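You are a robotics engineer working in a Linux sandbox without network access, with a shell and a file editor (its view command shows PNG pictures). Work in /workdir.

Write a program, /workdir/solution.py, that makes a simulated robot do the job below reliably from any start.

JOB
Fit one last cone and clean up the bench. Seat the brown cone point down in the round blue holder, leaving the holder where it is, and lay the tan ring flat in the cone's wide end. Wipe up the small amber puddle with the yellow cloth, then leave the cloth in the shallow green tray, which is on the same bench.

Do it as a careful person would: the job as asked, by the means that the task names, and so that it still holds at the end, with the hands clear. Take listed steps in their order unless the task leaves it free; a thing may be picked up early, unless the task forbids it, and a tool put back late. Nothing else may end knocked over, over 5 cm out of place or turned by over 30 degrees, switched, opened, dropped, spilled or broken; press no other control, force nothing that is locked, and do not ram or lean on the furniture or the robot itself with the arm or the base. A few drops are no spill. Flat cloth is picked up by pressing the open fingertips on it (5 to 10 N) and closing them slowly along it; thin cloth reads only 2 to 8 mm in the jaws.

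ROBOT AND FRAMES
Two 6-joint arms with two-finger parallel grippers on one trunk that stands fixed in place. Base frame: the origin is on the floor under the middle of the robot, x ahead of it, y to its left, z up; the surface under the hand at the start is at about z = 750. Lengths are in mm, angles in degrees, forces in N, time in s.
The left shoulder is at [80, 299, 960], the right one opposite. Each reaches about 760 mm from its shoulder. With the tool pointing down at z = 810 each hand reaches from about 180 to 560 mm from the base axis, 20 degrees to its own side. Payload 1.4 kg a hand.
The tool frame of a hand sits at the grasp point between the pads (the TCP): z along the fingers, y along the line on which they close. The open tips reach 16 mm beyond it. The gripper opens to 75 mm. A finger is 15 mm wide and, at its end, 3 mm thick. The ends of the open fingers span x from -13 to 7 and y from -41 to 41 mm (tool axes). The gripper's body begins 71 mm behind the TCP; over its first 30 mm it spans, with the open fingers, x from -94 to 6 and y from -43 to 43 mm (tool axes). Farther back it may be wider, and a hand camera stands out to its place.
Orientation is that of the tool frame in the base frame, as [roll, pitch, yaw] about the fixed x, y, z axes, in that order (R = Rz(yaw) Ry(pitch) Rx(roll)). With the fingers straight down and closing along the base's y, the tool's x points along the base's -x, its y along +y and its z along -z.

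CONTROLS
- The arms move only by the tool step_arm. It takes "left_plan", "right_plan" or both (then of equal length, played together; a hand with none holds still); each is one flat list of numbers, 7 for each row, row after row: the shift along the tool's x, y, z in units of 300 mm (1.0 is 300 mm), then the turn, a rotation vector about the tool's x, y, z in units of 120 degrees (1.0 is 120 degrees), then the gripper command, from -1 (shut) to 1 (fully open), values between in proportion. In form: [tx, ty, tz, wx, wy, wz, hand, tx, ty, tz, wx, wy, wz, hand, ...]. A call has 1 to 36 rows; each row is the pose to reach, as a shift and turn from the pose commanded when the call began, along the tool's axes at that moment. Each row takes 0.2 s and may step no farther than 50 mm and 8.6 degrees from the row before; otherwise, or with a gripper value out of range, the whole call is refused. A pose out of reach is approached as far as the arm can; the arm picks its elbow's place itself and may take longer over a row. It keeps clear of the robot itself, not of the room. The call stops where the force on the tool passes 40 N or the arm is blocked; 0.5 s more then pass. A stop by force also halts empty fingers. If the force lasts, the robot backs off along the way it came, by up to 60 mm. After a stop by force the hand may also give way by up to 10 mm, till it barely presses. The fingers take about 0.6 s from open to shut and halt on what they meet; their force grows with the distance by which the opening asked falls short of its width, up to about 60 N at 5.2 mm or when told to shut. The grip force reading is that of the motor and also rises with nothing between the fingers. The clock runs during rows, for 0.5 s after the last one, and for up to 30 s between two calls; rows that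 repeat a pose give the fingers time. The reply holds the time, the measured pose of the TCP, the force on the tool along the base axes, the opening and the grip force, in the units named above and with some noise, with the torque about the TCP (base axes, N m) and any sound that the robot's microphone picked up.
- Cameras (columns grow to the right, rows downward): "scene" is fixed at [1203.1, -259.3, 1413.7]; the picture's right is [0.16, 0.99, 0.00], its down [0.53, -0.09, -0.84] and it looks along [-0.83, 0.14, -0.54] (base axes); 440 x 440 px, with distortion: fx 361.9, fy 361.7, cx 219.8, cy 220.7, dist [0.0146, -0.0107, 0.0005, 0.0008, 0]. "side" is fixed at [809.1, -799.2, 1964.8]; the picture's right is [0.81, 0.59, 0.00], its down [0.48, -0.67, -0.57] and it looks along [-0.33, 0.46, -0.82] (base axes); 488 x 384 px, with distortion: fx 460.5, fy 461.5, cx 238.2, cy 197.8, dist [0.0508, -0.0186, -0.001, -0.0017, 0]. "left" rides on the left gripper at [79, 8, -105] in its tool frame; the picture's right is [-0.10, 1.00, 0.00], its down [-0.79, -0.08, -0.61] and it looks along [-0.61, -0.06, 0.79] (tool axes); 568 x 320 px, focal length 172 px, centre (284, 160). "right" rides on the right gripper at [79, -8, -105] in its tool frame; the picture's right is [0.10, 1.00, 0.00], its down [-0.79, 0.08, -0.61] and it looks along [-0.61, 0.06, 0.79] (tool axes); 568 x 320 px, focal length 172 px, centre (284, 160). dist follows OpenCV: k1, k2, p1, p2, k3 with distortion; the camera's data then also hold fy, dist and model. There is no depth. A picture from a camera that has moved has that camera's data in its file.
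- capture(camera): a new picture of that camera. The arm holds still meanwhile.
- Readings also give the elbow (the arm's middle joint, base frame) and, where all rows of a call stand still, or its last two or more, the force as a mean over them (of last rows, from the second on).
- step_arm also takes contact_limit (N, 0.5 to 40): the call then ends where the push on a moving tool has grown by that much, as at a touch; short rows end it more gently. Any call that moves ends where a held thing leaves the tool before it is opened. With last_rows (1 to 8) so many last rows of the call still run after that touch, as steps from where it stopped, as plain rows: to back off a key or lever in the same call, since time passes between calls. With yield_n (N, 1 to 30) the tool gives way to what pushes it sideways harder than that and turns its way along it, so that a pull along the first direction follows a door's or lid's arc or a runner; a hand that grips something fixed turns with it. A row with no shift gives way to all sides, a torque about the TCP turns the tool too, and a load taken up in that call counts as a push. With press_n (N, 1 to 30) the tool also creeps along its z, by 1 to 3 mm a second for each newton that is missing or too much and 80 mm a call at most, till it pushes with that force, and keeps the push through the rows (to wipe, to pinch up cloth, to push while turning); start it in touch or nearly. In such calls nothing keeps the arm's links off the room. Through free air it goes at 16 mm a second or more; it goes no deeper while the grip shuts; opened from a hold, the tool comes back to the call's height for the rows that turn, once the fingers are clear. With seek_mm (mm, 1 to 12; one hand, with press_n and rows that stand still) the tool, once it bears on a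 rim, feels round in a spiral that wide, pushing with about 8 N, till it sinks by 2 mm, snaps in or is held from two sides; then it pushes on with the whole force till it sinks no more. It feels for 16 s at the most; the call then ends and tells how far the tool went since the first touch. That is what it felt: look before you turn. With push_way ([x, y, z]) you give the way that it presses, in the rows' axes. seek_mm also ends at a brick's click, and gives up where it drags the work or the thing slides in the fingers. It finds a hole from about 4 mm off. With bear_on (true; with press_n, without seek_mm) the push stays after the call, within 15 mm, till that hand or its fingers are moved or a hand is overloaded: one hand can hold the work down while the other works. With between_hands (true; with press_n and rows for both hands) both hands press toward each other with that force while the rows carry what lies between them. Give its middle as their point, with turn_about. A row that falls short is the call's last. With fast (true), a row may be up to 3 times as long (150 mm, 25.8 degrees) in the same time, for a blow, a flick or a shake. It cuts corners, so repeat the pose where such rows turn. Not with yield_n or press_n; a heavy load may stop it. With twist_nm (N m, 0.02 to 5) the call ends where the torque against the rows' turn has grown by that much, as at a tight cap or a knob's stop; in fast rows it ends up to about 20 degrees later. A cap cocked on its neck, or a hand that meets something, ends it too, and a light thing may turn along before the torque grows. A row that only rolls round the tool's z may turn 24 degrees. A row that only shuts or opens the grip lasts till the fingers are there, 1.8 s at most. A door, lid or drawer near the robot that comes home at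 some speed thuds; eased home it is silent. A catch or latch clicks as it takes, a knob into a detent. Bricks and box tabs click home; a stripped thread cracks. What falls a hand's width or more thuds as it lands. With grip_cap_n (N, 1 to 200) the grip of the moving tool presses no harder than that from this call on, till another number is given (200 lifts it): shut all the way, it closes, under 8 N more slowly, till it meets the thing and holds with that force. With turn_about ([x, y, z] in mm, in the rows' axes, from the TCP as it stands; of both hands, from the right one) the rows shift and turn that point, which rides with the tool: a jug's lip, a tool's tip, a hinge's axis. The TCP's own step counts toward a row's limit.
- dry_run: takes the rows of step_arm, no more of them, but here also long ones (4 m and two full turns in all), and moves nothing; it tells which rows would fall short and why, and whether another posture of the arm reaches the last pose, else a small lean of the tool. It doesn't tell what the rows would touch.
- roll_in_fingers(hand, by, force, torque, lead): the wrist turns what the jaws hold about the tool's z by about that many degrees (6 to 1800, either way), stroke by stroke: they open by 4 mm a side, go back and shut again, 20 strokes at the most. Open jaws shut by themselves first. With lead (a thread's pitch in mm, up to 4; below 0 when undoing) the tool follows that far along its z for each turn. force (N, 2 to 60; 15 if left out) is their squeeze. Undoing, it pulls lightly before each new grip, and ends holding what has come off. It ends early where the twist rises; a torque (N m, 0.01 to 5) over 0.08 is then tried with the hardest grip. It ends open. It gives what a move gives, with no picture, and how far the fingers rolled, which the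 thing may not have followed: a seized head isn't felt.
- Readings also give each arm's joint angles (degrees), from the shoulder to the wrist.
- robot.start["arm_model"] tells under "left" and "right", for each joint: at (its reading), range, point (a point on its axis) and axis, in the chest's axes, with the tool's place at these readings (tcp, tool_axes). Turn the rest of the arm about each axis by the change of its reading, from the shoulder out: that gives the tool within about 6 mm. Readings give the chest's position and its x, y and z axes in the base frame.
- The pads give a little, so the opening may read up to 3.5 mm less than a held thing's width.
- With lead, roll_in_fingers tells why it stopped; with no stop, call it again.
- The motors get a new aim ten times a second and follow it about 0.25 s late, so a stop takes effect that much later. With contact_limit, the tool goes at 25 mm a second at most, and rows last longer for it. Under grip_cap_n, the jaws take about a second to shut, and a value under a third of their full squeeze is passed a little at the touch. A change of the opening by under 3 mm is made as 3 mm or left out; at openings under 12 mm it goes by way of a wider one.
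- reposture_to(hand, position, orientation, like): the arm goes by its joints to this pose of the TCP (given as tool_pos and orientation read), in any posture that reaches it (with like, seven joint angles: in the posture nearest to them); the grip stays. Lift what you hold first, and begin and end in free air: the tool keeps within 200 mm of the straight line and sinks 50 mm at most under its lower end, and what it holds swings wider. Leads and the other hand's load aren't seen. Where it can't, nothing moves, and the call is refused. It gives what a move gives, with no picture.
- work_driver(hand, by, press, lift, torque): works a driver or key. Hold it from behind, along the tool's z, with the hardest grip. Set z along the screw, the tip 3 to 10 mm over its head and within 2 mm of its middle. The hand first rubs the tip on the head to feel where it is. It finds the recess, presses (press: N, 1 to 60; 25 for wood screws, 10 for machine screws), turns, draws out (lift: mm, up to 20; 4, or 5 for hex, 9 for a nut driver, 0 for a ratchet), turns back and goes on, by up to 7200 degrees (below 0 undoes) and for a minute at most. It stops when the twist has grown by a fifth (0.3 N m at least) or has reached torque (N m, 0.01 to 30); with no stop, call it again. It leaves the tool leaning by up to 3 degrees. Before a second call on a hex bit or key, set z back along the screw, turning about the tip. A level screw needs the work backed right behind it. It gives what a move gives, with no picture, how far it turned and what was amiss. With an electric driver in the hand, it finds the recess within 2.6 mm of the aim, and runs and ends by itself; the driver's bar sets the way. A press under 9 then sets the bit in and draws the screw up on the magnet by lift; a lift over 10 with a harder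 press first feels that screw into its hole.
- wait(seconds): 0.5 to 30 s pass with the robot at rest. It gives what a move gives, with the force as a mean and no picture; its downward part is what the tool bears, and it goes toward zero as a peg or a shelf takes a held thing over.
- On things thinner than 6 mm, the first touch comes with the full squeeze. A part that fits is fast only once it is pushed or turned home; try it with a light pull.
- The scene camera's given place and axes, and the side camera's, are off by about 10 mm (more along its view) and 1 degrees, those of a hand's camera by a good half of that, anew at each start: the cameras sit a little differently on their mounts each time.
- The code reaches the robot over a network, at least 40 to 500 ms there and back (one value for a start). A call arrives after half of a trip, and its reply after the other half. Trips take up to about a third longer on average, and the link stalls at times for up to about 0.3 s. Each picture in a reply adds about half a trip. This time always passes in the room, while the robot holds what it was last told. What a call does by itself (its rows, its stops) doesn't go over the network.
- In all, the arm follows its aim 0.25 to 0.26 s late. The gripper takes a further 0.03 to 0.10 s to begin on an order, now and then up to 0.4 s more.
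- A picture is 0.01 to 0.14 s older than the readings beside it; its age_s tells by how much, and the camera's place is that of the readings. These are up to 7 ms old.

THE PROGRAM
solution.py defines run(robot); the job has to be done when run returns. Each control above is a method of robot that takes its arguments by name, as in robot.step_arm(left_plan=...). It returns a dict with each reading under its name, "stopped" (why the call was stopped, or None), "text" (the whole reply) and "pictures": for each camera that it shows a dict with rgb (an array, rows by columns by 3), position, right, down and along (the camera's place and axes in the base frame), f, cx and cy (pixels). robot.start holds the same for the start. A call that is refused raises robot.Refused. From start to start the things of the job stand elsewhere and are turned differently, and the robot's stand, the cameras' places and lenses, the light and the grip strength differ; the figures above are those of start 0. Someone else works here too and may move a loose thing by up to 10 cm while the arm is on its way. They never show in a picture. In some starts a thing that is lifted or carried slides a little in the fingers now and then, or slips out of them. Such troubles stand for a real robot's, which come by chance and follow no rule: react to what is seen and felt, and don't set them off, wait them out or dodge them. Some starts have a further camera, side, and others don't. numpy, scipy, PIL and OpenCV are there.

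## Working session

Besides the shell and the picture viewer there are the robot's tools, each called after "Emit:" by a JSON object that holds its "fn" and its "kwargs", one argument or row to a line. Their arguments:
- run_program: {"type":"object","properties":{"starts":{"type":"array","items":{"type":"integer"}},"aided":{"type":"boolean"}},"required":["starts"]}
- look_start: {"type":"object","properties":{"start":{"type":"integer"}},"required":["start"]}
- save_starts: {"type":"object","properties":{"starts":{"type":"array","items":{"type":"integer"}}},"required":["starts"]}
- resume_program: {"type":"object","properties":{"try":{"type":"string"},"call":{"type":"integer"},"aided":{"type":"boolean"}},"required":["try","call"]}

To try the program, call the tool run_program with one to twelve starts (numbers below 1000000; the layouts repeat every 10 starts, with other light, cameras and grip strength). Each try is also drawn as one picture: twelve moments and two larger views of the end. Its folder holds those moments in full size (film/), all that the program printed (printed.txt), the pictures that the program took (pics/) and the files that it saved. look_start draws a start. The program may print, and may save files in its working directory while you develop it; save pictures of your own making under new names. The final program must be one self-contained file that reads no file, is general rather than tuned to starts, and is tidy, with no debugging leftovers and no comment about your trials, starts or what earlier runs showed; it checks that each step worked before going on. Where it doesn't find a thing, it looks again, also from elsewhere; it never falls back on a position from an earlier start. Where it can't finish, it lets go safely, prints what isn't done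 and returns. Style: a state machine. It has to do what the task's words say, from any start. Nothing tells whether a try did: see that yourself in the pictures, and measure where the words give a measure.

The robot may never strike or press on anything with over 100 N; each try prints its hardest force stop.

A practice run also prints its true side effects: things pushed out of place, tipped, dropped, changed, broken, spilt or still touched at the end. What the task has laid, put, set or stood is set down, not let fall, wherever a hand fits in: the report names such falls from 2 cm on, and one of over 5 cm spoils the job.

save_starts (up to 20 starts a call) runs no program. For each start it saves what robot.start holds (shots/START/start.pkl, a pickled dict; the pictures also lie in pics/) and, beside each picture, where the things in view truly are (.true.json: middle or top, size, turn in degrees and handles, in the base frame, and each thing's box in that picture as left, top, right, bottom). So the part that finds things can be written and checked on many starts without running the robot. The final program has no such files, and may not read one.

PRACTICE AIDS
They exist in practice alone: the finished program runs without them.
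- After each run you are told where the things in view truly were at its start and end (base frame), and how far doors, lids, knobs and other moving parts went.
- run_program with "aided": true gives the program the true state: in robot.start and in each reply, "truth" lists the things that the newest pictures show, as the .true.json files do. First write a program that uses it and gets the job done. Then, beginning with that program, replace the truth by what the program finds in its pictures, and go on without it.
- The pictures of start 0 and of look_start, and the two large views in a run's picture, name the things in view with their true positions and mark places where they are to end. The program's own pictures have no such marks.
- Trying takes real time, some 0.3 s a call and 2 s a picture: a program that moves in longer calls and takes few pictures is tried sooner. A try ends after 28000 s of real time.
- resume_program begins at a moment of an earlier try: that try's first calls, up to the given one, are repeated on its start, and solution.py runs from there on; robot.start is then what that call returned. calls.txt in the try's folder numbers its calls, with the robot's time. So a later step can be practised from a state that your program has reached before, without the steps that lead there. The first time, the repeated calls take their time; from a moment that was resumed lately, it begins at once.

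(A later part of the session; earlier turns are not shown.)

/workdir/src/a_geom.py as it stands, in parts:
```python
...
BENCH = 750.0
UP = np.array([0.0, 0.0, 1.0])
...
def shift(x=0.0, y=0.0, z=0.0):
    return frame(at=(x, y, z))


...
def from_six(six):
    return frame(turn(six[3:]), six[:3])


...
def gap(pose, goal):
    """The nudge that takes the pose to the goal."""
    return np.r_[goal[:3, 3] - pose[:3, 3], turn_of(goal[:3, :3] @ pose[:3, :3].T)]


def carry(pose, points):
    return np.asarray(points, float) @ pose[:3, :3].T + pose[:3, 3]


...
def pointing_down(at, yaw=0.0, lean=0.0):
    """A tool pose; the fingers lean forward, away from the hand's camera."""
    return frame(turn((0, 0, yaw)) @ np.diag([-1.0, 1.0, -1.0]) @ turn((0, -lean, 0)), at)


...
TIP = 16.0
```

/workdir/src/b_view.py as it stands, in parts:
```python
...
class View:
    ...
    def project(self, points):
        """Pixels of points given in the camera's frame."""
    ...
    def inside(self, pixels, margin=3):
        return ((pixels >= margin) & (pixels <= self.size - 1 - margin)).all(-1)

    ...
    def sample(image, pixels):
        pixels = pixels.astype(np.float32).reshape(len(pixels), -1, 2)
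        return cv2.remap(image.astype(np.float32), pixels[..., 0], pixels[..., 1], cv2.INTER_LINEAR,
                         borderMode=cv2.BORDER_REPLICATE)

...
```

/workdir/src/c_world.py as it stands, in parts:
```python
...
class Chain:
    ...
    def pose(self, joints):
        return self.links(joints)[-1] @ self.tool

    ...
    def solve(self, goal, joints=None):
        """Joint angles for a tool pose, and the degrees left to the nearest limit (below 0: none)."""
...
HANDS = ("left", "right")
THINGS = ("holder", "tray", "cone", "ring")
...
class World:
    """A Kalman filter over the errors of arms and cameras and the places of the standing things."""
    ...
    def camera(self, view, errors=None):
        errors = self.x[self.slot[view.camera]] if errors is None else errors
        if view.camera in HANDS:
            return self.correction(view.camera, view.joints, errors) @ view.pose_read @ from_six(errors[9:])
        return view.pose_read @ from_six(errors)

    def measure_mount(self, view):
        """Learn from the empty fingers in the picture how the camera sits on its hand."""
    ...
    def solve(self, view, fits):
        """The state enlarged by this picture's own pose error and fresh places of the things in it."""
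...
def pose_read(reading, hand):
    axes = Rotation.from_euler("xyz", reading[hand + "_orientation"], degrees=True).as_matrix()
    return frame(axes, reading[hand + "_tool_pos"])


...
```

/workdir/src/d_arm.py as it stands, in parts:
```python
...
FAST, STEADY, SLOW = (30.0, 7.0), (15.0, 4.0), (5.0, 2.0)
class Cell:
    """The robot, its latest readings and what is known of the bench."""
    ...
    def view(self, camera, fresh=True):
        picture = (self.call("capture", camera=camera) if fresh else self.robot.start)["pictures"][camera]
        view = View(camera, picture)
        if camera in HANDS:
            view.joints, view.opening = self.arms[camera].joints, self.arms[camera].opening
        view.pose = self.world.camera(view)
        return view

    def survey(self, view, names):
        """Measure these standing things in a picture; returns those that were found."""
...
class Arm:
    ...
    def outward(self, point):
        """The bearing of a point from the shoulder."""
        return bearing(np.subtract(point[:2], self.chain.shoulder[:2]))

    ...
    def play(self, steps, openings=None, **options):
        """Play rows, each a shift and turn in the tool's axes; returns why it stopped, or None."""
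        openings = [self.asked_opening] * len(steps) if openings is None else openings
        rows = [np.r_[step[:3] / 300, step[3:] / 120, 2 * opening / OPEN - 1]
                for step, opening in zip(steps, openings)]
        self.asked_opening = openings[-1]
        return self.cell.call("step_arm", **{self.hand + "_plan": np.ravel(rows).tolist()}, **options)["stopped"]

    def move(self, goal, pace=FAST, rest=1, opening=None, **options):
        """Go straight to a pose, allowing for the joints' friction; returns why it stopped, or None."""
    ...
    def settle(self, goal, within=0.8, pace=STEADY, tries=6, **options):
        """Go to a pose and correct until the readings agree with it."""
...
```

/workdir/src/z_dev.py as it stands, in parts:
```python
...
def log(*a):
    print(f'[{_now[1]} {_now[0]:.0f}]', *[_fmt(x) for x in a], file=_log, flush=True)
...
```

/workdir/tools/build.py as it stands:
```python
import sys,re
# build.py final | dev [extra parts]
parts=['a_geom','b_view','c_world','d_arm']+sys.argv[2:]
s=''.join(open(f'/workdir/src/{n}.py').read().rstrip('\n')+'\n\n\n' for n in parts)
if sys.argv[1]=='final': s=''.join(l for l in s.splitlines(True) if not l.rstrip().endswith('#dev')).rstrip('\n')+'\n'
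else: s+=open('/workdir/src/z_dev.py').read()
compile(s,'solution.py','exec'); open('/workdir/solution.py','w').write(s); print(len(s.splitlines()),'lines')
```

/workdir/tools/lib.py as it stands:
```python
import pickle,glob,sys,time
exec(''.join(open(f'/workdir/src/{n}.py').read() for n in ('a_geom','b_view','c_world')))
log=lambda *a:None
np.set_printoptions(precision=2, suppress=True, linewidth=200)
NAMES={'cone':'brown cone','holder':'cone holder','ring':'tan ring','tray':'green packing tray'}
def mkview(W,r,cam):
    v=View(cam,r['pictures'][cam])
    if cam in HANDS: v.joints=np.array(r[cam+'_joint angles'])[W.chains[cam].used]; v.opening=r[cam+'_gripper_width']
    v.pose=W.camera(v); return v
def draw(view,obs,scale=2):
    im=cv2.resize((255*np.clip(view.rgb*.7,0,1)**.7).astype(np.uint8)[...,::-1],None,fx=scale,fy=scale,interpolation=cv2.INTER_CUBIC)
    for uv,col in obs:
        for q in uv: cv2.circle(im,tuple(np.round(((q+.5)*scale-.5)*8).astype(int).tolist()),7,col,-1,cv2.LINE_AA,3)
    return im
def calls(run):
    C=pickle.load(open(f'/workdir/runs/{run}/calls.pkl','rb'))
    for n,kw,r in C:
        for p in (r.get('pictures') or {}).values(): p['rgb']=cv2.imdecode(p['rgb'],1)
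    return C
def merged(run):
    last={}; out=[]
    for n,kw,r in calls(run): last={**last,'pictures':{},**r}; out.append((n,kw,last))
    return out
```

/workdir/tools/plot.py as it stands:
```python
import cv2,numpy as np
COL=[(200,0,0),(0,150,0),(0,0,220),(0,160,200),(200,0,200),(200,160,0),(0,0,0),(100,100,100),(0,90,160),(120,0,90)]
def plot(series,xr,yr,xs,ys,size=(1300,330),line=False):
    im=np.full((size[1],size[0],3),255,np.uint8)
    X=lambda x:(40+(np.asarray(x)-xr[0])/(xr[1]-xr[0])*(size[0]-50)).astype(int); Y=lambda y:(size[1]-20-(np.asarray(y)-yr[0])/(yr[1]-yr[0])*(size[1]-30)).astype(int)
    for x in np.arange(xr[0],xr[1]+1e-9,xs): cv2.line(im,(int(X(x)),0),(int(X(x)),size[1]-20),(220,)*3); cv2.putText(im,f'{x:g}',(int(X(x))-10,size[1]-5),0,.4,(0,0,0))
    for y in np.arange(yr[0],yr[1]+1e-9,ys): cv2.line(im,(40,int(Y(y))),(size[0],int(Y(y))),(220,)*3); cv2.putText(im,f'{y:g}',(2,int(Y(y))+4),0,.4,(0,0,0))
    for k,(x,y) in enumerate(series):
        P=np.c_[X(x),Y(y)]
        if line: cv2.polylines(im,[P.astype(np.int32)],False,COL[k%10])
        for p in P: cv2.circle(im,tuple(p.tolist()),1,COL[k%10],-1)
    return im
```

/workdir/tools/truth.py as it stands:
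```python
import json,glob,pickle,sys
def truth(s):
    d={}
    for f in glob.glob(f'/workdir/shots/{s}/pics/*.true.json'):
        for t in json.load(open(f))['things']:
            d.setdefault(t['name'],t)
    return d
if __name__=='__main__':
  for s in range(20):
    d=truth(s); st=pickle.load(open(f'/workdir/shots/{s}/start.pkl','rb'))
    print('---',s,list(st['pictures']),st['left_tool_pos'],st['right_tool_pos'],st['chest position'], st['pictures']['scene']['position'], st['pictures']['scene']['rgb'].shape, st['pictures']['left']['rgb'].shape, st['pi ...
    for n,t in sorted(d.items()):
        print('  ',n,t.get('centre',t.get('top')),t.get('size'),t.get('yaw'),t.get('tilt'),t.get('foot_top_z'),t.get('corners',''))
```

View /workdir/view/m.png

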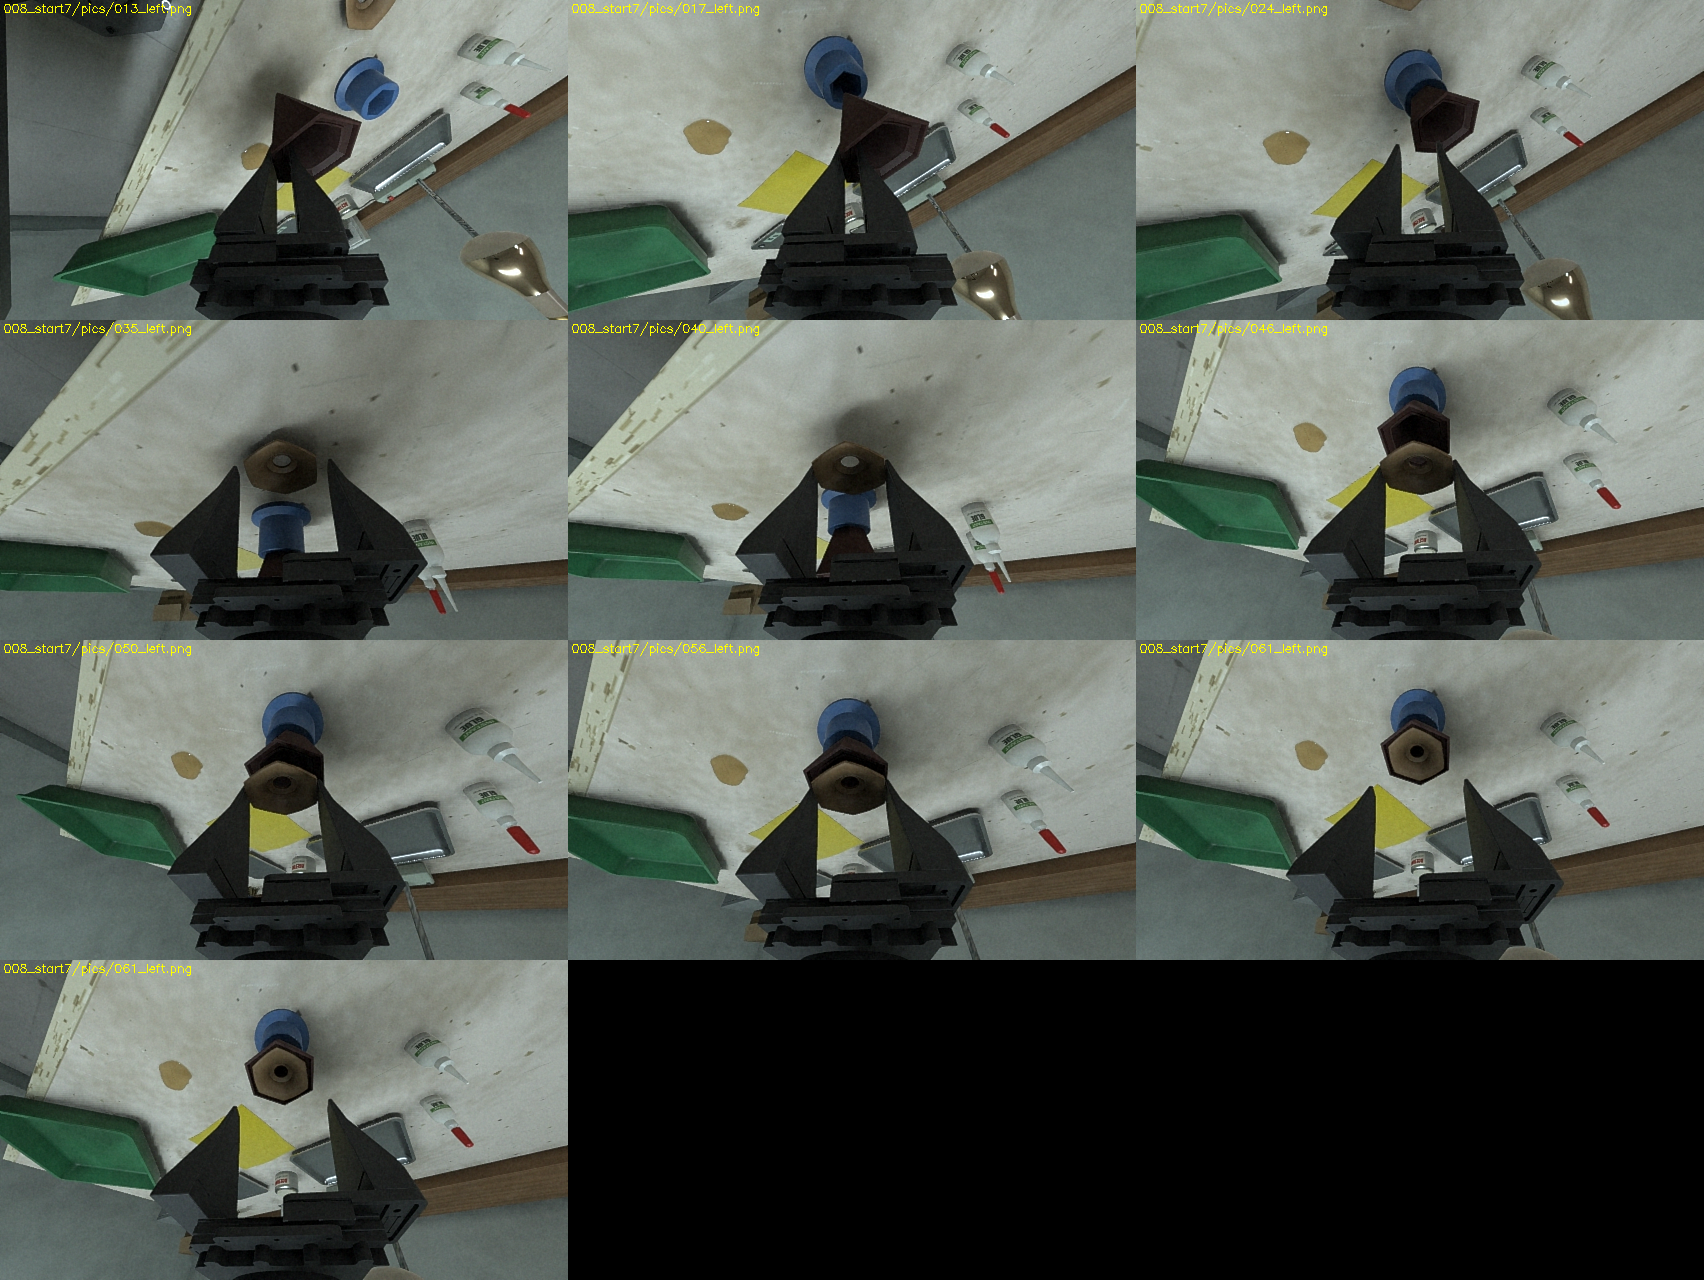

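```bash
cd /workdir && cat tools/fric.py; cat > tools/stiff.py <<'E'
import sys; sys.path.insert(0,'/workdir/tools')
from lib import *
def jac(ch,q):
    links=ch.links(q); pose=links[-1]@ch.tool; cols=[]
    for link,p,a in zip(links,ch.points,ch.axes):
        a=link[:3,:3]@a; cols.append(np.r_[np.cross(a,pose[:3,3]-carry(link,p))/1000,a])
    return np.array(cols).T
for run,h in [('008_start7','left'),('008_start0','left'),('007_start5','left'),('010_start0','right')]:
    M=merged(run); W=World(M[0][2]); ch=W.chains[h]; cmd=pose_read(M[0][2],h); T=[];D=[]
    for n,kw,r in M[1:]:
        if n=='step_arm' and h+'_plan' in kw:
            row=np.array(kw[h+'_plan'][-7:]); cmd=cmd@from_six(np.r_[row[:3]*300,row[3:6]*120])
            q=np.array(r[h+'_joint angles'])[ch.used]; qr=ch.solve(pose_read(r,h),q)[0]; qc=ch.solve(cmd,q)[0]
            tau=jac(ch,qr).T@np.r_[r[h+'_ft_force'],r[h+'_ft_torque']]
            T.append(tau);D.append(qc-qr)
            if run=='008_start7': print(qc-qr,tau)
    T=np.array(T);D=np.array(D)
    print(run,[ (np.polyfit(T[:,k],D[:,k],1).round(2).tolist(), round(float(np.corrcoef(T[:,k],D[:,k])[0,1]),2)) for k in range(6)])
E
python3 tools/stiff.py
```

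```text
import sys; sys.path.insert(0,'tools')
from lib import *
from plot import plot
S=[[] for _ in range(6)]
for st in range(10):
    log=pickle.load(open(f'runs/003_start{st}/log.pkl','rb')); C=Chain(log[0][1],'left'); prev=np.array(log[0][1]['left_joint angles'])[C.used]; D=[]
    for i,(tag,r) in enumerate(log[:38]):
        if tag!='move' or i<2: continue
        q=np.array(r['left_joint angles'])[C.used]; p,R=r['cmd']['left']; qc,m=C.solve(frame(R,p)); qr,m2=C.solve(pose_read(r,'left'))
        if m>0 and m2>0: D.append((q-prev,qc-qr))
        prev=q
    D=np.array(D)
    for j in range(6): S[j].append((np.clip(D[:,0,j],-10,10),D[:,1,j]))
    print(st,[ (round(float(np.median(D[D[:,0,j]>1,1,j])),2),round(float(np.median(D[D[:,0,j]<-1,1,j])),2)) for j in range(6)])
P=[plot(S[j],(-10,10),(-2,2),2,.5,size=(650,300)) for j in range(6)]
cv2.imwrite('view/a.png',np.vstack([np.hstack(P[k:k+2]) for k in (0,2,4)]))
[ 0.14  0.38  0.56 -0.6   0.15 -0.4 ] [-0.46 -0.28 -0.08  0.14  0.17  0.02]
[ 0.17 -0.53  0.28 -0.23  0.42 -0.4 ] [ 0.04  0.18 -0.67 -0.71 -0.08  0.06]
[ 0.01  0.43  0.12 -0.02  0.17 -0.06] [-0.01 -0.05  0.15  0.17  0.02 -0.01]
[-0.18  0.6   0.13 -0.05 -0.34 -0.17] [-0.09 -0.57 -0.43  0.    0.17  0.03]
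[-0.22  0.26  0.15 -0.24 -0.32 -0.22] [-0.06 -0.02  0.27  0.19 -0.    0.02]
[ 0.05 -0.89 -0.25 -0.02 -0.07 -0.04] [ 0.1   0.87  0.76  0.05 -0.19  0.1 ]
[ 0.04 -1.09  0.08 -0.26 -0.07 -0.06] [ 0.27  0.74  0.68  0.06 -0.21  0.06]
[-0.29  0.71 -1.03  0.5  -0.41 -0.15] [-0.19  0.26  1.41  1.08  0.06  0.06]
[-0.13  0.64  0.2  -0.36  0.36 -0.13] [ 0.3  -0.21 -0.34 -0.15 -0.1   0.08]
[ 0.01  0.32  0.32 -0.37  0.63 -0.09] [ 0.3   0.17  0.16  0.08 -0.22  0.02]
[ 0.01  0.53  0.38 -0.7   0.64 -0.06] [-0.06 -0.61 -0.37  0.03  0.08 -0.05]
[-0.01  0.51  0.38 -0.68  0.54 -0.08] [-0.05 -0.37  0.01  0.22  0.04 -0.01]
[ 0.22 -0.53 -0.55  0.49  0.55  0.27] [-0.12  0.71  0.52  0.04 -0.09 -0.02]
[-0.05 -0.32  0.5   0.26 -0.18  0.02] [ 0.25 -0.61 -1.69 -1.11 -0.11  0.02]
[-0.02  0.5   0.42 -0.35 -0.03  0.12] [ 0.21 -0.88 -0.95 -0.26 -0.08  0.02]
[-0.02  0.26 -0.13 -0.3   0.24  0.11] [ 0.17 -0.01  0.48  0.4  -0.08 -0.02]
[-0.06  0.09 -0.48 -0.15  0.18 -0.02] [ 0.13  0.41  0.93  0.53 -0.1   0.1 ]
[-0.1   0.37  0.46 -0.43  0.11 -0.05] [-0.03 -0.3  -0.09  0.1   0.01 -0.01]
[-0.15  0.3   0.35 -0.37 -0.02 -0.06] [ 0.32 -0.49 -0.36 -0.04 -0.17  0.05]
[-0.1   0.29 -0.06  0.15  0.04  0.08] [ 0.37  0.26  1.04  0.64 -0.18  0.07]
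[-0.07 -0.83 -0.2   0.21  0.06  0.11] [ 0.39  0.57  0.58  0.13 -0.25  0.08]
[-0.01 -0.5  -0.67  0.35  0.07  0.17] [ 0.04  0.43  0.43  0.04 -0.02 -0.  ]
[ 0.18  0.62 -0.5   0.25 -0.34 -0.06] [-0.38  0.91  2.11  1.5   0.17  0.05]
[-0.07  0.56  0.2  -0.07 -0.21 -0.29] [ 0.38 -0.43 -0.42 -0.09 -0.17  0.09]
[-0.12  0.38  0.24 -0.05  0.09 -0.16] [ 0.2  -0.37 -0.14  0.11 -0.11  0.09]
[ 0.18  0.41  0.17 -0.35  0.25  0.2 ] [-0.12 -0.26  0.16  0.32  0.04 -0.07]
[ 0.09  0.01  0.03 -0.27  0.12  0.03] [-0.06  0.    0.04  0.06  0.02 -0.07]
[-0.02  0.24  0.49 -0.43 -0.13 -0.18] [ 0.01 -0.56 -0.77 -0.37 -0.01 -0.05]
[-0.01  0.27 -0.02  0.05 -0.13 -0.16] [ 0.26 -0.08 -0.31 -0.24 -0.15  0.02]
[ 0.08 -0.76 -0.51  0.21 -0.03 -0.05] [0.04 0.92 0.97 0.36 0.01 0.02]
008_start7 [([-0.2, -0.0], -0.35), ([-0.64, 0.12], -0.63), ([-0.41, 0.09], -0.77), ([0.16, -0.15], 0.24), ([-0.31, 0.06], -0.13), ([-0.99, -0.03], -0.3)]
008_start0 [([-0.14, 0.02], -0.16), ([-0.25, 0.03], -0.21), ([-0.39, -0.09], -0.77), ([0.18, 0.05], 0.34), ([-0.15, 0.09], -0.07), ([-1.78, -0.03], -0.52)]
007_start5 [([-0.14, -0.02], -0.3), ([-0.3, -0.05], -0.23), ([-0.23, 0.05], -0.61), ([0.04, -0.2], 0.09), ([-0.8, -0.04], -0.28), ([-1.24, -0.07], -0.26)]
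010_start0 [([-0.72, -0.05], -0.82), ([0.64, -0.54], 0.61), ([-0.46, 0.92], -0.74), ([0.35, -0.83], 0.85), ([2.03, -0.04], 0.66), ([-4.75, -0.0], -0.8)]
```

```bash
cd /workdir && cat > src/x5.py <<'E'
def run(robot):
    cell = Cell(robot); W = cell.world; L = cell.arms['left']; R = cell.arms['right']
    for cam in robot.start['pictures']:
        v = cell.view(cam, False)
        if cam in HANDS: W.measure_mount(v); v.pose = W.camera(v)
        cell.survey(v, THINGS)
    L.move(pointing_down((250, 420, 1000)))
    def at(p, h, lean): return pointing_down((p[0], p[1], BENCH + h), R.outward(p), lean) @ shift(x=-2, z=-TIP)
    for p, lean in (((280, -30), 8), ((380, 10), 12), ((430, 0), 25)):
        R.move(at(p, 60, lean), STEADY, opening=10); cell.survey(cell.view('right'), ('holder',))
        R.settle(at(p, 6, lean), 1.5)
        way = R.pose[:3, :3].T @ -UP
        for d in (6, 8, 8, 8, 8, -8, -8, -8, -8, -20):
            R.play([np.r_[way * d * t, 0, 0, 0] for t in (.5, 1, 1, 1, 1)])
            log('d', d, gap(at(p, 0, lean), R.pose), 'F', R.force)
E
python3 tools/build.py dev x5
```

```text
813 lines
```

Emit:
{"fn": "run_program", "kwargs": {
  "starts": [0,3],
  "aided": true
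}}

```text
start 0: the program ran to its end; ended at 71 s after 46 calls; force stops 0; side effects: none; picture: runs/012_start0/film.png
truly, at the start (base frame, mm): brown cone middle [334.0, 251.0, 799.0], turned -32.0 degrees; blue cone holder top [450.0, 290.0, 755.0], turned -90.0 degrees; tan ring middle [324.0, 383.0, 758.0], turned 141.0 degrees; yellow wiping cloth middle [608.0, 50.0, 751.0], its own corners [[503.0, 148.0, 751.0], [507.0, -49.0, 751.0], [706.0, -45.0, 751.0], [701.0, 152.0, 752.0]], 100% lying open; green packing tray middle [404.0, -357.0, 775.0], turned 60.0 degrees; cone holder middle [450.0, 290.0, 776.0], turned -90.0 degrees; glue bottle middle [570.0, 450.0, 804.0], turned -80.0 degrees
truly, at the end (base frame, mm): brown cone middle [334.0, 251.0, 799.0], turned -32.0 degrees; blue cone holder top [450.0, 290.0, 755.0], turned -90.0 degrees; tan ring middle [324.0, 383.0, 758.0], turned 141.0 degrees; yellow wiping cloth middle [608.0, 50.0, 751.0], its own corners [[503.0, 148.0, 751.0], [507.0, -49.0, 751.0], [706.0, -45.0, 751.0], [701.0, 152.0, 752.0]], 100% lying open; green packing tray middle [404.0, -357.0, 775.0], turned 60.0 degrees; cone holder middle [450.0, 290.0, 776.0], turned -90.0 degrees; bench scale tare button middle [664.0, -205.0, 769.0], slid to -0.0 (shut 0.0, open 2.0); bench scale middle [750.0, -150.0, 759.0], turned -90.0 degrees; glue bottle middle [570.0, 450.0, 804.0], turned -80.0 degrees; acetone pad tin middle [820.0, 35.0, 780.0], turned -90.0 degrees
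truly, parts that move: bench scale tare button slides from 0 (shut) to 2 (open) mm: -0 at the start, -0 to -0 on the way, -0 at the end

start 3: the program ran to its end; ended at 68 s after 42 calls; force stops 0; side effects: none; picture: runs/012_start3/film.png
truly, at the start (base frame, mm): brown cone middle [260.0, 190.0, 799.0], turned -90.0 degrees; blue cone holder top [400.0, 290.0, 755.0], turned -90.0 degrees; tan ring middle [300.0, 379.0, 758.0], turned 39.0 degrees; yellow wiping cloth middle [558.0, 50.0, 751.0], its own corners [[453.0, 148.0, 751.0], [457.0, -49.0, 751.0], [656.0, -45.0, 751.0], [651.0, 152.0, 752.0]], 100% lying open; green packing tray middle [372.0, -301.0, 775.0], turned 29.0 degrees; cone holder middle [400.0, 290.0, 776.0], turned -90.0 degrees; glue bottle middle [520.0, 450.0, 804.0], turned -80.0 degrees; glue bottle cap middle [660.0, 455.0, 845.0], turned -100.0 degrees; bench scale tare button middle [614.0, -205.0, 769.0], slid to -0.0 (shut 0.0, open 2.0)
truly, at the end (base frame, mm): brown cone middle [260.0, 190.0, 799.0], turned -90.0 degrees; blue cone holder top [400.0, 290.0, 755.0], turned -90.0 degrees; tan ring middle [300.0, 379.0, 758.0], turned 39.0 degrees; yellow wiping cloth middle [558.0, 50.0, 751.0], its own corners [[453.0, 148.0, 751.0], [457.0, -49.0, 751.0], [656.0, -45.0, 751.0], [651.0, 152.0, 752.0]], 100% lying open; green packing tray middle [372.0, -301.0, 775.0], turned 29.0 degrees; bench scale tare button middle [614.0, -205.0, 769.0], slid to -0.0 (shut 0.0, open 2.0); cone holder middle [400.0, 290.0, 776.0], turned -90.0 degrees; bench scale middle [700.0, -150.0, 759.0], turned -90.0 degrees; acetone pad tin middle [770.0, 35.0, 780.0], turned -90.0 degrees; glue bottle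 middle [520.0, 450.0, 804.0], turned -80.0 degrees; steel warming dish middle [760.0, 260.0, 761.0], turned -90.0 degrees
truly, parts that move: bench scale tare button slides from 0 (shut) to 2 (open) mm: -0 at the start, -0 to -0 on the way, -0 at the end
```

```bash
cd /workdir && for s in 0 3; do grep ' d ' runs/012_start$s/log.txt | cut -c1-200; done; cat > tools/stiff2.py <<'E'
import sys; sys.path.insert(0,'/workdir/tools')
from lib import *
def jac(ch,q):
    links=ch.links(q); pose=links[-1]@ch.tool; cols=[]
    for link,p,a in zip(links,ch.points,ch.axes):
        a=link[:3,:3]@a; cols.append(np.r_[np.cross(a,pose[:3,3]-carry(link,p))/1000,a])
    return np.array(cols).T
for run,h in [('012_start0','right'),('012_start3','right')]:
    M=merged(run); W=World(M[0][2]); ch=W.chains[h]; cmd=pose_read(M[0][2],h)
    for n,kw,r in M[1:]:
        if n=='step_arm' and h+'_plan' in kw:
            row=np.array(kw[h+'_plan'][-7:]); cmd=cmd@from_six(np.r_[row[:3]*300,row[3:6]*120])
            q=np.array(r[h+'_joint angles'])[ch.used]; qr=ch.solve(pose_read(r,h),q)[0]; qc=ch.solve(cmd,q)[0]
            tau=jac(ch,qr).T@np.r_[r[h+'_ft_force'],r[h+'_ft_torque']]
            if len(kw[h+'_plan'])==35 and run=='012_start0': print((qc-qr)[1:4],tau[1:4],r[h+'_ft_force'],q[1:4])
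E
python3 tools/stiff2.py
```

```text
[7 12] d 6 [0.4 1.4 5.3 0.1 -0.2 -0.0] F [-0.8 -1.8 1.9]
[8 14] d 8 [0.2 2.0 1.9 0.1 -0.2 0.1] F [-0.1 -0.5 5.2]
[9 15] d 8 [0.1 2.1 1.7 -0.0 -0.2 0.1] F [-0.7 -1.9 10.2]
[10 17] d 8 [0.1 2.0 1.4 -0.0 -0.1 0.1] F [-1.5 -2.3 14.1]
[11 18] d 8 [0.1 1.8 1.2 -0.0 -0.2 -0.0] F [-0.9 -2.4 19.5]
[12 20] d -8 [0.1 1.8 1.4 -0.0 -0.1 0.1] F [-1.5 -1.3 14.0]
[13 22] d -8 [-0.1 2.0 1.6 -0.0 -0.2 0.1] F [-0.9 -1.9 9.7]
[14 23] d -8 [0.3 1.9 1.7 -0.0 -0.2 0.1] F [-0.6 -0.5 4.2]
[15 25] d -8 [0.1 2.1 2.0 0.1 -0.2 0.1] F [0.7 -0.4 0.3]
[16 26] d -20 [-1.9 -1.6 16.6 -0.7 0.4 0.1] F [-0.5 -0.4 -2.0]
[21 34] d 6 [-0.4 0.1 2.1 -0.0 -0.0 0.0] F [-0.2 -0.1 3.6]
[22 35] d 8 [-0.6 0.1 1.9 -0.0 -0.0 0.0] F [-1.5 -0.7 6.3]
[23 37] d 8 [-0.8 0.3 1.7 -0.0 -0.0 0.0] F [-1.2 -0.6 9.5]
[24 38] d 8 [-0.4 -0.0 1.5 -0.0 -0.0 -0.1] F [-0.1 1.7 12.5]
[25 40] d 8 [-1.4 0.4 1.1 0.0 -0.1 0.0] F [-0.3 0.0 16.0]
[26 42] d -8 [-1.2 0.4 1.3 0.0 -0.1 0.0] F [-0.2 -0.2 12.9]
[27 43] d -8 [-1.1 0.3 1.6 0.0 -0.1 0.0] F [-1.0 -0.4 9.4]
[28 45] d -8 [-0.8 0.3 1.7 0.0 -0.1 0.0] F [-0.8 -0.9 6.9]
[29 46] d -8 [-0.5 0.1 1.9 0.0 -0.1 0.0] F [-0.4 -0.8 4.1]
[30 48] d -20 [-5.1 -4.9 5.1 -1.3 1.3 -0.1] F [-0.6 -1.1 -2.5]
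[37 57] d 6 [2.6 2.6 6.0 0.5 -0.8 0.0] F [-0.3 -0.6 0.4]
[38 58] d 8 [4.4 3.6 2.1 0.9 -1.1 0.0] F [-1.1 0.3 2.5]
[39 60] d 8 [4.4 3.7 1.9 0.9 -1.1 0.0] F [-1.6 -0.3 5.4]
[40 62] d 8 [4.5 3.4 1.7 0.9 -1.1 -0.1] F [-1.7 -0.9 9.7]
[41 63] d 8 [4.4 3.8 1.3 0.9 -1.1 -0.1] F [-4.5 -3.5 13.8]
[42 65] d -8 [4.5 3.7 1.5 0.9 -1.1 -0.1] F [-3.4 -2.2 10.8]
[43 66] d -8 [4.3 3.8 1.8 0.9 -1.1 0.0] F [-1.9 -1.4 6.5]
[44 68] d -8 [4.4 3.4 2.2 0.9 -1.1 0.0] F [-0.2 0.5 2.7]
[45 70] d -8 [4.5 3.3 2.4 0.9 -1.1 0.0] F [-1.1 -0.8 0.4]
[46 71] d -20 [-2.2 -1.2 13.0 -0.4 0.5 0.0] F [-0.9 -0.3 -1.7]
[5 10] d 6 [-1.0 -0.3 1.2 -0.0 0.1 0.1] F [-0.6 -0.5 3.4]
[6 12] d 8 [-0.9 -0.2 0.3 -0.0 0.1 0.1] F [-0.2 -1.3 7.6]
[7 14] d 8 [-1.1 -0.4 -0.4 -0.0 0.1 0.1] F [-2.7 -3.9 13.6]
[8 15] d 8 [-1.1 -0.4 -1.0 -0.3 0.1 0.1] F [-3.5 -4.5 18.4]
[9 17] d 8 [-1.0 -0.3 -1.7 -0.7 0.4 0.1] F [-2.6 -5.3 23.1]
[10 18] d -8 [-0.9 -0.2 -0.9 -0.7 0.4 0.1] F [1.1 -0.4 17.2]
[11 20] d -8 [-0.8 0.0 -0.4 -0.7 0.4 0.1] F [1.7 0.0 13.2]
[12 21] d -8 [-0.7 -0.4 0.2 -0.5 0.3 0.1] F [1.7 1.9 9.1]
[13 23] d -8 [-0.7 0.1 0.6 -0.5 0.3 0.1] F [3.6 2.8 3.5]
[14 25] d -20 [-3.3 -3.5 10.8 -0.8 0.5 0.1] F [1.1 2.5 -1.2]
[18 31] d 6 [-0.5 0.3 0.8 0.2 0.2 -0.2] F [0.3 0.1 2.0]
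[19 33] d 8 [-0.4 0.4 0.0 0.2 0.2 -0.2] F [-0.4 0.2 5.2]
[20 34] d 8 [-0.4 0.2 -0.6 0.2 0.2 -0.2] F [-4.9 -4.2 8.0]
[21 36] d 8 [-0.5 0.3 -1.1 0.2 0.2 -0.2] F [-5.8 -3.9 11.6]
[22 37] d 8 [-0.5 0.6 -1.7 0.0 0.3 -0.2] F [-6.9 -5.5 14.9]
[23 39] d -8 [-0.4 0.5 -1.2 0.0 0.3 -0.2] F [-5.8 -6.0 11.8]
[24 41] d -8 [-0.7 0.4 -0.5 0.0 0.3 -0.2] F [-2.6 -2.0 8.5]
[25 42] d -8 [-0.6 0.7 0.2 0.1 0.3 -0.2] F [-1.4 -0.9 5.5]
[26 44] d -8 [-0.3 0.3 0.7 0.1 0.3 -0.2] F [0.3 -0.2 2.0]
[27 45] d -20 [-4.8 -4.8 5.2 -1.0 1.4 -0.3] F [1.4 2.7 -2.1]
[33 54] d 6 [2.1 1.3 5.4 0.2 -0.4 -0.1] F [-1.2 -0.2 0.8]
[34 55] d 8 [3.5 2.3 1.5 0.4 -0.7 -0.1] F [-4.1 -1.9 2.8]
[35 57] d 8 [3.1 2.3 0.8 0.4 -0.7 -0.1] F [-5.1 -4.3 6.2]
[36 58] d 8 [3.1 2.6 0.0 0.4 -0.6 -0.1] F [-6.3 -5.3 10.8]
[37 60] d 8 [3.4 2.3 -0.6 0.4 -0.5 -0.0] F [-8.7 -6.4 14.3]
[38 62] d -8 [3.3 2.4 0.1 0.4 -0.5 -0.0] F [-6.7 -4.6 11.0]
[39 63] d -8 [3.2 2.7 0.7 0.4 -0.5 -0.0] F [-5.4 -3.8 7.0]
[40 65] d -8 [3.4 2.5 1.4 0.4 -0.5 -0.0] F [-2.7 0.4 2.9]
[41 66] d -8 [3.5 2.6 2.0 0.4 -0.5 0.1] F [0.3 1.7 -0.6]
[42 68] d -20 [-0.3 -0.9 15.4 -0.1 0.2 -0.0] F [1.1 1.3 -1.8]
[ 0.46  0.17 -0.75] [-0.22  0.48  0.55] [-0.8, -1.8, 1.9] [ 35.9 107.   32.1]
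[ 1.01  0.54 -1.67] [-1.63 -0.72  0.22] [-0.1, -0.5, 5.2] [ 36.5 107.   31.6]
[ 2.02  1.04 -3.27] [-3.04 -1.04  0.63] [-0.7, -1.9, 10.2] [ 36.5 107.   31.6]
[ 3.14  1.33 -4.69] [-4.14 -1.34  0.95] [-1.5, -2.3, 14.1] [ 36.5 107.   31.5]
[ 4.32  1.54 -6.07] [-5.96 -2.38  1.  ] [-0.9, -2.4, 19.5] [ 36.6 107.   31.5]
[ 3.17  1.28 -4.67] [-4.29 -1.67  0.72] [-1.5, -1.3, 14.0] [ 36.5 107.   31.5]
[ 2.05  0.97 -3.24] [-2.8  -0.85  0.71] [-0.9, -1.9, 9.7] [ 36.5 107.   31.6]
[ 0.92  0.66 -1.8 ] [-1.3  -0.48  0.21] [-0.6, -0.5, 4.2] [ 36.5 107.   31.6]
[-0.05  0.12 -0.18] [-0.14 -0.12 -0.04] [0.7, -0.4, 0.3] [ 36.5 107.   31.6]
[-0.67 -0.4  -0.05] [0.71 0.54 0.05] [-0.5, -0.4, -2.0] [ 34.4 106.4  35.2]
[ 1.12  0.23 -0.53] [-1.54 -0.76  0.03] [-0.2, -0.1, 3.6] [51.6 78.6 41. ]
[ 1.91  0.71 -1.79] [-2.42 -0.86  0.38] [-1.5, -0.7, 6.3] [51.6 78.7 41. ]
[ 2.72  1.15 -3.04] [-3.8  -1.62  0.38] [-1.2, -0.6, 9.5] [51.6 78.7 40.9]
[ 3.55  1.54 -4.27] [-5.46 -3.05 -0.11] [-0.1, 1.7, 12.5] [51.6 78.7 40.8]
[ 4.59  1.5  -5.17] [-6.7  -3.36  0.22] [-0.3, 0.0, 16.0] [51.6 78.9 40.7]
[ 3.69  1.24 -4.  ] [-5.4  -2.69  0.18] [-0.2, -0.2, 12.9] [51.6 78.9 40.7]
[ 2.86  0.85 -2.79] [-3.79 -1.68  0.32] [-1.0, -0.4, 9.4] [51.5 78.9 40.7]
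[ 2.    0.49 -1.56] [-2.73 -1.11  0.31] [-0.8, -0.9, 6.9] [51.5 78.8 40.8]
[ 1.21  0.02 -0.3 ] [-1.59 -0.61  0.22] [-0.4, -0.8, 4.1] [51.5 78.8 40.8]
[-0.56 -0.82  0.4 ] [1.26 0.94 0.24] [-0.6, -1.1, -2.5] [51.5 78.  43.5]
[ 0.34  0.21 -0.29] [-0.04  0.14  0.15] [-0.3, -0.6, 0.4] [46.9 89.1 21.3]
[ 0.73  0.42 -0.4 ] [-0.96 -0.36  0.08] [-1.1, 0.3, 2.5] [47.4 89.2 20.1]
[ 1.66  0.76 -1.67] [-2.22 -0.91  0.03] [-1.6, -0.3, 5.4] [47.4 89.2 20. ]
[ 2.62  1.03 -2.9 ] [-4.07 -1.84 -0.05] [-1.7, -0.9, 9.7] [47.5 89.3 19.9]
[ 3.56  1.31 -4.11] [-5.24 -1.54  0.6 ] [-4.5, -3.5, 13.8] [47.5 89.3 19.9]
[ 2.57  1.09 -2.9 ] [-4.28 -1.46  0.27] [-3.4, -2.2, 10.8] [47.5 89.3 19.9]
[ 1.64  0.77 -1.66] [-2.58 -0.9   0.15] [-1.9, -1.4, 6.5] [47.4 89.3 20. ]
[ 0.76  0.38 -0.39] [-1.35 -0.86 -0.26] [-0.2, 0.5, 2.7] [47.4 89.3 20. ]
[-0.13 -0.01  0.89] [0.03 0.35 0.25] [-1.1, -0.8, 0.4] [47.4 89.2 20.1]
[-0.79 -0.66  0.19] [0.92 0.76 0.28] [-0.9, -0.3, -1.7] [45.9 88.7 24.2]
```

```bash
cd /workdir
cat > tools/pud.py <<'E'
import sys; sys.path.insert(0,'/workdir/tools')
from lib import *
from truth import truth
CELL=2.0
GRID = np.stack(np.meshgrid(np.arange(130, 850, CELL), np.arange(-680, 680, CELL), [BENCH + 1], indexing="ij"), -1)[:, :, 0]
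for s in range(0,60):
    st=pickle.load(open(f'/workdir/shots/{s}/start.pkl','rb')); W=World(st); T=truth(s)
    h=np.array(T['blue cone holder']['top'][:2]) if 'blue cone holder' in T else np.array(T['cone holder']['centre'][:2]); p=h+(-59,-187)
    out=[]
    for cam in st['pictures']:
        v=mkview(W,st,cam)
        near = carry(inv(v.pose), GRID.reshape(-1, 3)); pixels = v.project(near).reshape(*GRID.shape[:2], 2)
        seen = v.inside(pixels) & (near[:, 2].reshape(GRID.shape[:2]) > 20)
        m=(v.sample(v.masks['puddle'],pixels)>.5)&seen
        m=ndimage.binary_opening(ndimage.binary_fill_holes(m),np.ones((5,5)))
        lab,n=ndimage.label(m); c=[]
        for k in range(1,n+1):
            b=lab==k; a=b.sum()*4
            if a<400: continue
            P=GRID[b][:,:2]; hull=cv2.contourArea(cv2.convexHull(P.astype(np.float32))); ev=np.sqrt(np.linalg.eigvalsh(np.cov(P.T)))
            ring=ndimage.binary_dilation(b,iterations=8)&~ndimage.binary_dilation(b,iterations=4)
            bare=v.sample(v.bare,pixels)[ring].mean(); d=P.mean(0)-p
            c.append(('*' if norm(d)<45 else '')+f"{a:.0f}/{a/hull:.2f}/{ev[1]/ev[0]:.1f}/{bare:.1f}"+('' if norm(d)<45 else f"@{P.mean(0)[0]:.0f},{P.mean(0)[1]:.0f}"))
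        c=[x for x in c if x[0]=='*' or (float(x.split('/')[2])<2.5 and float(x.split('/')[3].split('@')[0])>.5)]
        out.append(cam[:2]+':'+' '.join(c))
    print(s,' | '.join(out))
E
python3 tools/pud.py
```

```text
0 sc:*2256/1.03/1.4/1.0 | ri:*2012/1.04/1.4/0.9 | le:*2244/1.03/1.5/1.0 | si:*2152/1.04/1.3/1.0
1 sc:*2308/1.05/1.4/1.0 | ri:*2052/1.03/1.4/0.8 | le:*2292/1.03/1.4/0.8 | si:*2284/1.03/1.4/1.0 1316/1.00/1.7/0.7@639,384
2 sc:*2276/1.04/1.3/1.0 | ri:*2444/1.03/1.4/0.9 | le:*2152/1.05/1.4/1.0 | si:*2340/1.05/1.4/1.0 2140/0.97/1.5/0.8@645,-142
3 sc:*2228/1.03/1.4/1.0 | ri:*2536/1.03/1.4/1.0 | le:*2320/1.04/1.4/1.0 | si:*2272/1.03/1.4/1.0 1140/1.04/1.4/0.9@636,631
4 sc:*2088/1.04/1.4/1.0 | ri:*2252/1.04/1.4/1.0 | le:*1980/1.04/1.4/1.0 | si:*2276/1.05/1.4/1.0
5 sc:*2296/1.05/1.4/1.0 | ri:*1984/1.04/1.5/1.0 | le:*1380/1.05/1.9/0.6 | si:*2260/1.05/1.4/1.0
6 sc:*2388/1.05/1.3/1.0 | ri:*1976/1.05/1.4/1.0 | le:*2232/0.99/1.2/0.8 | si:*2208/1.04/1.4/1.0 1484/1.00/1.3/0.8@705,-244
7 sc:*2240/1.04/1.4/1.0 | ri:*2812/1.03/1.3/1.0 | le:*2172/1.03/1.4/1.0 | si:*2272/1.04/1.4/1.0
8 sc:*2656/1.04/1.4/1.0 | ri:*1776/0.94/1.7/0.9 | le:*2068/1.03/1.2/0.6 | si:*2360/1.04/1.4/1.0 1676/0.84/2.3/0.7@657,142
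9 sc:*2180/1.04/1.4/1.0 | ri:*2200/1.02/1.4/0.9 | le:*2012/1.04/1.4/1.0 | si:*2324/1.04/1.4/1.0
10 sc:*2276/1.03/1.3/1.0 | ri:*1940/1.04/1.5/1.0 | le:*2308/1.03/1.4/1.0 | si:*2324/1.04/1.3/1.0 1648/0.98/1.8/0.8@800,-129
11 sc:*2488/1.05/1.4/1.0 | ri:*2144/1.04/1.4/1.0 | le:*2324/1.04/1.4/0.9 | si:*2224/1.03/1.3/1.0
12 sc:*2308/1.04/1.3/1.0 | ri:*2552/1.03/1.3/0.8 | le:*2012/1.05/1.4/1.0 | si:*2192/1.03/1.4/1.0
13 sc:*2156/1.05/1.4/1.0 | ri:*2284/1.04/1.4/1.0 | le:*2012/1.02/1.3/0.9 | si:*2132/1.04/1.3/1.0 704/1.03/1.8/0.8@605,443
14 sc:*2344/1.04/1.4/1.0 | ri:*2084/1.05/1.4/1.0 | le:*2096/1.04/1.4/0.9 | si:*2156/1.05/1.5/1.0
15 sc:*2288/1.05/1.4/1.0 | ri:*2064/1.04/1.4/1.0 | le:*1404/1.05/1.9/0.7 | si:*2104/1.04/1.4/1.0 2976/0.98/1.2/0.8@676,-300
16 sc:*2360/1.04/1.4/1.0 | ri:*2272/1.03/1.4/1.0 | le:*2512/1.04/1.4/1.0 | si:*2288/1.05/1.3/1.0
17 sc:*2332/1.04/1.3/1.0 | ri:*2496/1.03/1.4/1.0 | le:*2416/1.04/1.4/1.0 | si:*2104/1.04/1.4/1.0 680/1.04/1.9/0.9@714,404
18 sc:*2260/1.05/1.4/1.0 | ri:*1280/1.05/1.5/0.6 | le:*2364/1.03/1.5/0.8 | si:*2064/1.05/1.4/1.0
19 sc:*2204/1.04/1.4/1.0 840/1.06/1.8/0.7@630,450 | ri:*2156/1.04/1.4/1.0 | le:*2112/1.03/1.4/1.0 | si:*2256/1.05/1.4/1.0
20 sc:*2248/1.02/1.4/1.0 | ri:*2044/1.04/1.5/1.0 | le:*2296/1.04/1.4/1.0 | si:*2252/1.04/1.4/1.0 1688/1.05/1.2/0.8@828,-217
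21 sc:*2204/1.04/1.4/1.0 | ri:*2008/1.04/1.4/0.8 | le:*444/1.17/1.6/0.6 | si:*2120/1.05/1.4/1.0 956/0.92/2.3/0.8@659,267
22 sc:*2284/1.04/1.4/1.0 | ri:*2392/1.03/1.3/0.9 | le:*2012/1.03/1.4/0.9 | si:*2204/1.04/1.4/1.0
23 sc:*2416/1.05/1.4/1.0 | ri:*2428/1.04/1.4/1.0 | le:*2352/1.04/1.4/0.9 | si:*2136/1.05/1.3/1.0
24 sc:*2364/1.04/1.4/1.0 | ri:*2252/1.04/1.4/1.0 | le:*2060/1.04/1.4/0.9 | si:*2012/1.03/1.4/1.0
25 sc:*2224/1.04/1.4/1.0 | ri:*1804/1.04/1.4/1.0 | le:*2136/1.05/1.4/1.0 | si:*2160/1.04/1.4/1.0
26 sc:*2340/1.03/1.4/1.0 1156/1.04/1.9/0.7@566,373 | ri:*2012/1.06/1.5/1.0 | le:*2332/1.04/1.4/0.9 | si:*2320/1.05/1.4/1.0
27 sc:*2244/1.05/1.4/1.0 | ri:*2392/1.05/1.3/0.9 | le:*2168/1.04/1.4/1.0 | si:*2280/1.04/1.4/1.0
28 sc:*2324/1.03/1.4/1.0 | ri:*440/1.15/1.4/0.6 | le:*2192/1.03/1.3/0.6 | si:*2284/1.04/1.4/1.0
29 sc:*2108/1.04/1.4/1.0 | ri:*2332/1.04/1.4/1.0 | le:*2016/1.05/1.5/1.0 | si:*2324/1.05/1.4/1.0
30 sc:*2132/1.05/1.4/1.0 | ri:*1984/1.04/1.5/1.0 | le:*2152/1.05/1.4/1.0 | si:*2212/1.06/1.4/1.0 996/1.05/1.6/0.9@697,609
31 sc:*2344/1.05/1.4/1.0 | ri:*1976/1.03/1.4/0.8 | le:*2096/1.04/1.4/1.0 | si:*2108/1.05/1.4/1.0
32 sc:*2204/1.05/1.4/1.0 | ri:*2512/1.03/1.4/0.9 | le:*1976/1.05/1.4/0.9 | si:*2372/1.04/1.4/1.0
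33 sc:*2508/1.04/1.4/1.0 | ri:*2392/1.05/1.4/1.0 | le:*2344/1.03/1.4/1.0 | si:*2232/1.03/1.3/1.0
34 sc:*2404/1.04/1.4/1.0 | ri:*2168/1.04/1.4/1.0 | le:*1920/1.04/1.4/1.0 | si:*2320/1.04/1.4/1.0
35 sc:*2436/1.05/1.4/1.0 | ri:*1932/1.05/1.5/1.0 | le:*424/1.10/2.5/0.5 | si:*2132/1.05/1.4/1.0 4980/0.96/1.2/0.9@745,-379
36 sc:*2268/1.05/1.4/1.0 | ri:*1948/1.05/1.4/1.0 | le:*2348/1.04/1.4/1.0 | si:*2180/1.04/1.4/1.0
37 sc:*2336/1.04/1.4/1.0 | ri:*2428/1.04/1.3/1.0 | le:*2136/1.04/1.4/1.0 | si:*2220/1.06/1.4/1.0 600/1.06/1.9/0.9@831,-82
38 sc:*2200/1.03/1.4/1.0 | ri:*1536/1.04/1.1/0.7 | le:*2292/1.04/1.4/0.6 | si:*1764/0.97/1.7/1.0
39 sc:*2308/1.04/1.4/1.0 | ri:*2136/1.03/1.4/0.9 | le:*1908/1.04/1.4/1.0 | si:*2244/1.03/1.4/1.0 1068/0.95/1.8/0.9@633,469
40 sc:*2168/1.05/1.4/1.0 | ri:*2000/1.05/1.4/1.0 | le:*2176/1.04/1.4/1.0 | si:*2316/1.05/1.4/1.0
41 sc:*2128/1.05/1.4/1.0 | ri:*1932/1.05/1.4/1.0 | le:*2084/1.04/1.5/0.9 | si:*2228/1.05/1.3/1.0 5480/1.01/1.4/0.8@806,648
42 sc:*2248/1.04/1.4/1.0 | ri:*2588/1.03/1.4/0.9 | le:*2056/1.05/1.4/1.0 | si:*2260/1.04/1.4/1.0 700/1.08/1.9/1.0@834,-24
43 sc:*2372/1.03/1.4/1.0 | ri:*2356/1.04/1.4/1.0 | le:*2148/1.05/1.4/1.0 | si:*2144/1.04/1.4/1.0
44 sc:*2288/1.04/1.4/1.0 | ri:*2056/1.05/1.4/0.9 | le:*2088/1.03/1.4/1.0 | si:*2252/1.04/1.4/1.0
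45 sc:*2160/1.05/1.4/1.0 | ri:*1872/1.05/1.5/1.0 | le:*2148/1.04/1.5/1.0 | si:*2180/1.05/1.4/1.0
46 sc:*2244/1.03/1.4/1.0 | ri:*1976/1.05/1.4/1.0 | le:*2348/1.03/1.4/1.0 | si:*2100/1.05/1.4/1.0 620/1.00/1.9/0.8@702,335
47 sc:*2164/1.05/1.4/1.0 | ri:*2276/1.04/1.4/1.0 | le:*1924/0.99/1.3/0.9 | si:*1748/0.98/1.7/0.9
48 sc:*2288/1.05/1.4/1.0 | ri:*2044/1.04/1.3/0.8 | le:*2076/1.03/1.4/0.8 | si:*2300/1.04/1.4/1.0
49 sc:*2120/1.04/1.3/1.0 | ri:*2132/1.04/1.4/0.9 | le:*2024/1.04/1.4/1.0 | si:*2172/1.04/1.4/1.0
50 sc:*2184/1.05/1.5/1.0 | ri:*1968/1.05/1.4/1.0 | le:*2180/1.05/1.4/1.0 | si:*2292/1.04/1.4/1.0
51 sc:*2288/1.04/1.4/1.0 | ri:*1948/1.04/1.5/0.8 | le:*2224/1.03/1.4/0.8 | si:*2120/1.05/1.4/1.0
52 sc:*2340/1.04/1.4/1.0 | ri:*2456/1.03/1.4/0.9 | le:*2040/1.05/1.4/0.9 | si:*520/1.17/1.8/1.0 1092/0.90/2.1/0.6@540,176
53 sc:*2288/1.03/1.4/1.0 | ri:*2452/1.03/1.3/1.0 | le:*2116/1.04/1.4/1.0 | si:*2156/1.04/1.4/1.0
54 sc:*2452/1.04/1.4/1.0 | ri:*2076/1.04/1.4/1.0 | le:*1856/1.04/1.4/1.0 | si:*2252/1.03/1.4/1.0
55 sc:*2316/1.04/1.4/1.0 | ri:*2080/1.05/1.5/1.0 | le:*2072/1.05/1.4/1.0 | si:*2252/1.04/1.4/1.0 2772/1.01/1.2/0.8@811,-476
56 sc:*2192/1.05/1.3/1.0 | ri:*2044/1.04/1.4/1.0 | le:2348/1.04/1.5/0.9@377,-42 | si:*2304/1.04/1.4/1.0
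57 sc:*2176/1.05/1.4/1.0 | ri:*2220/1.04/1.3/0.9 | le:*2268/1.04/1.4/1.0 | si:*2268/1.04/1.4/1.0 1120/0.95/2.1/0.8@581,103
58 sc:*2268/1.05/1.4/1.0 | ri:*496/1.15/1.7/0.6 *796/1.08/1.5/0.7 | le:*1208/1.06/1.2/0.7 | si:*2308/1.05/1.4/1.0
59 sc:*2088/1.05/1.4/1.0 | ri:*2104/1.04/1.4/0.9 | le:*2184/1.04/1.4/1.0 | si:*2020/1.04/1.4/1.0 9008/0.96/1.2/0.6@800,634
```

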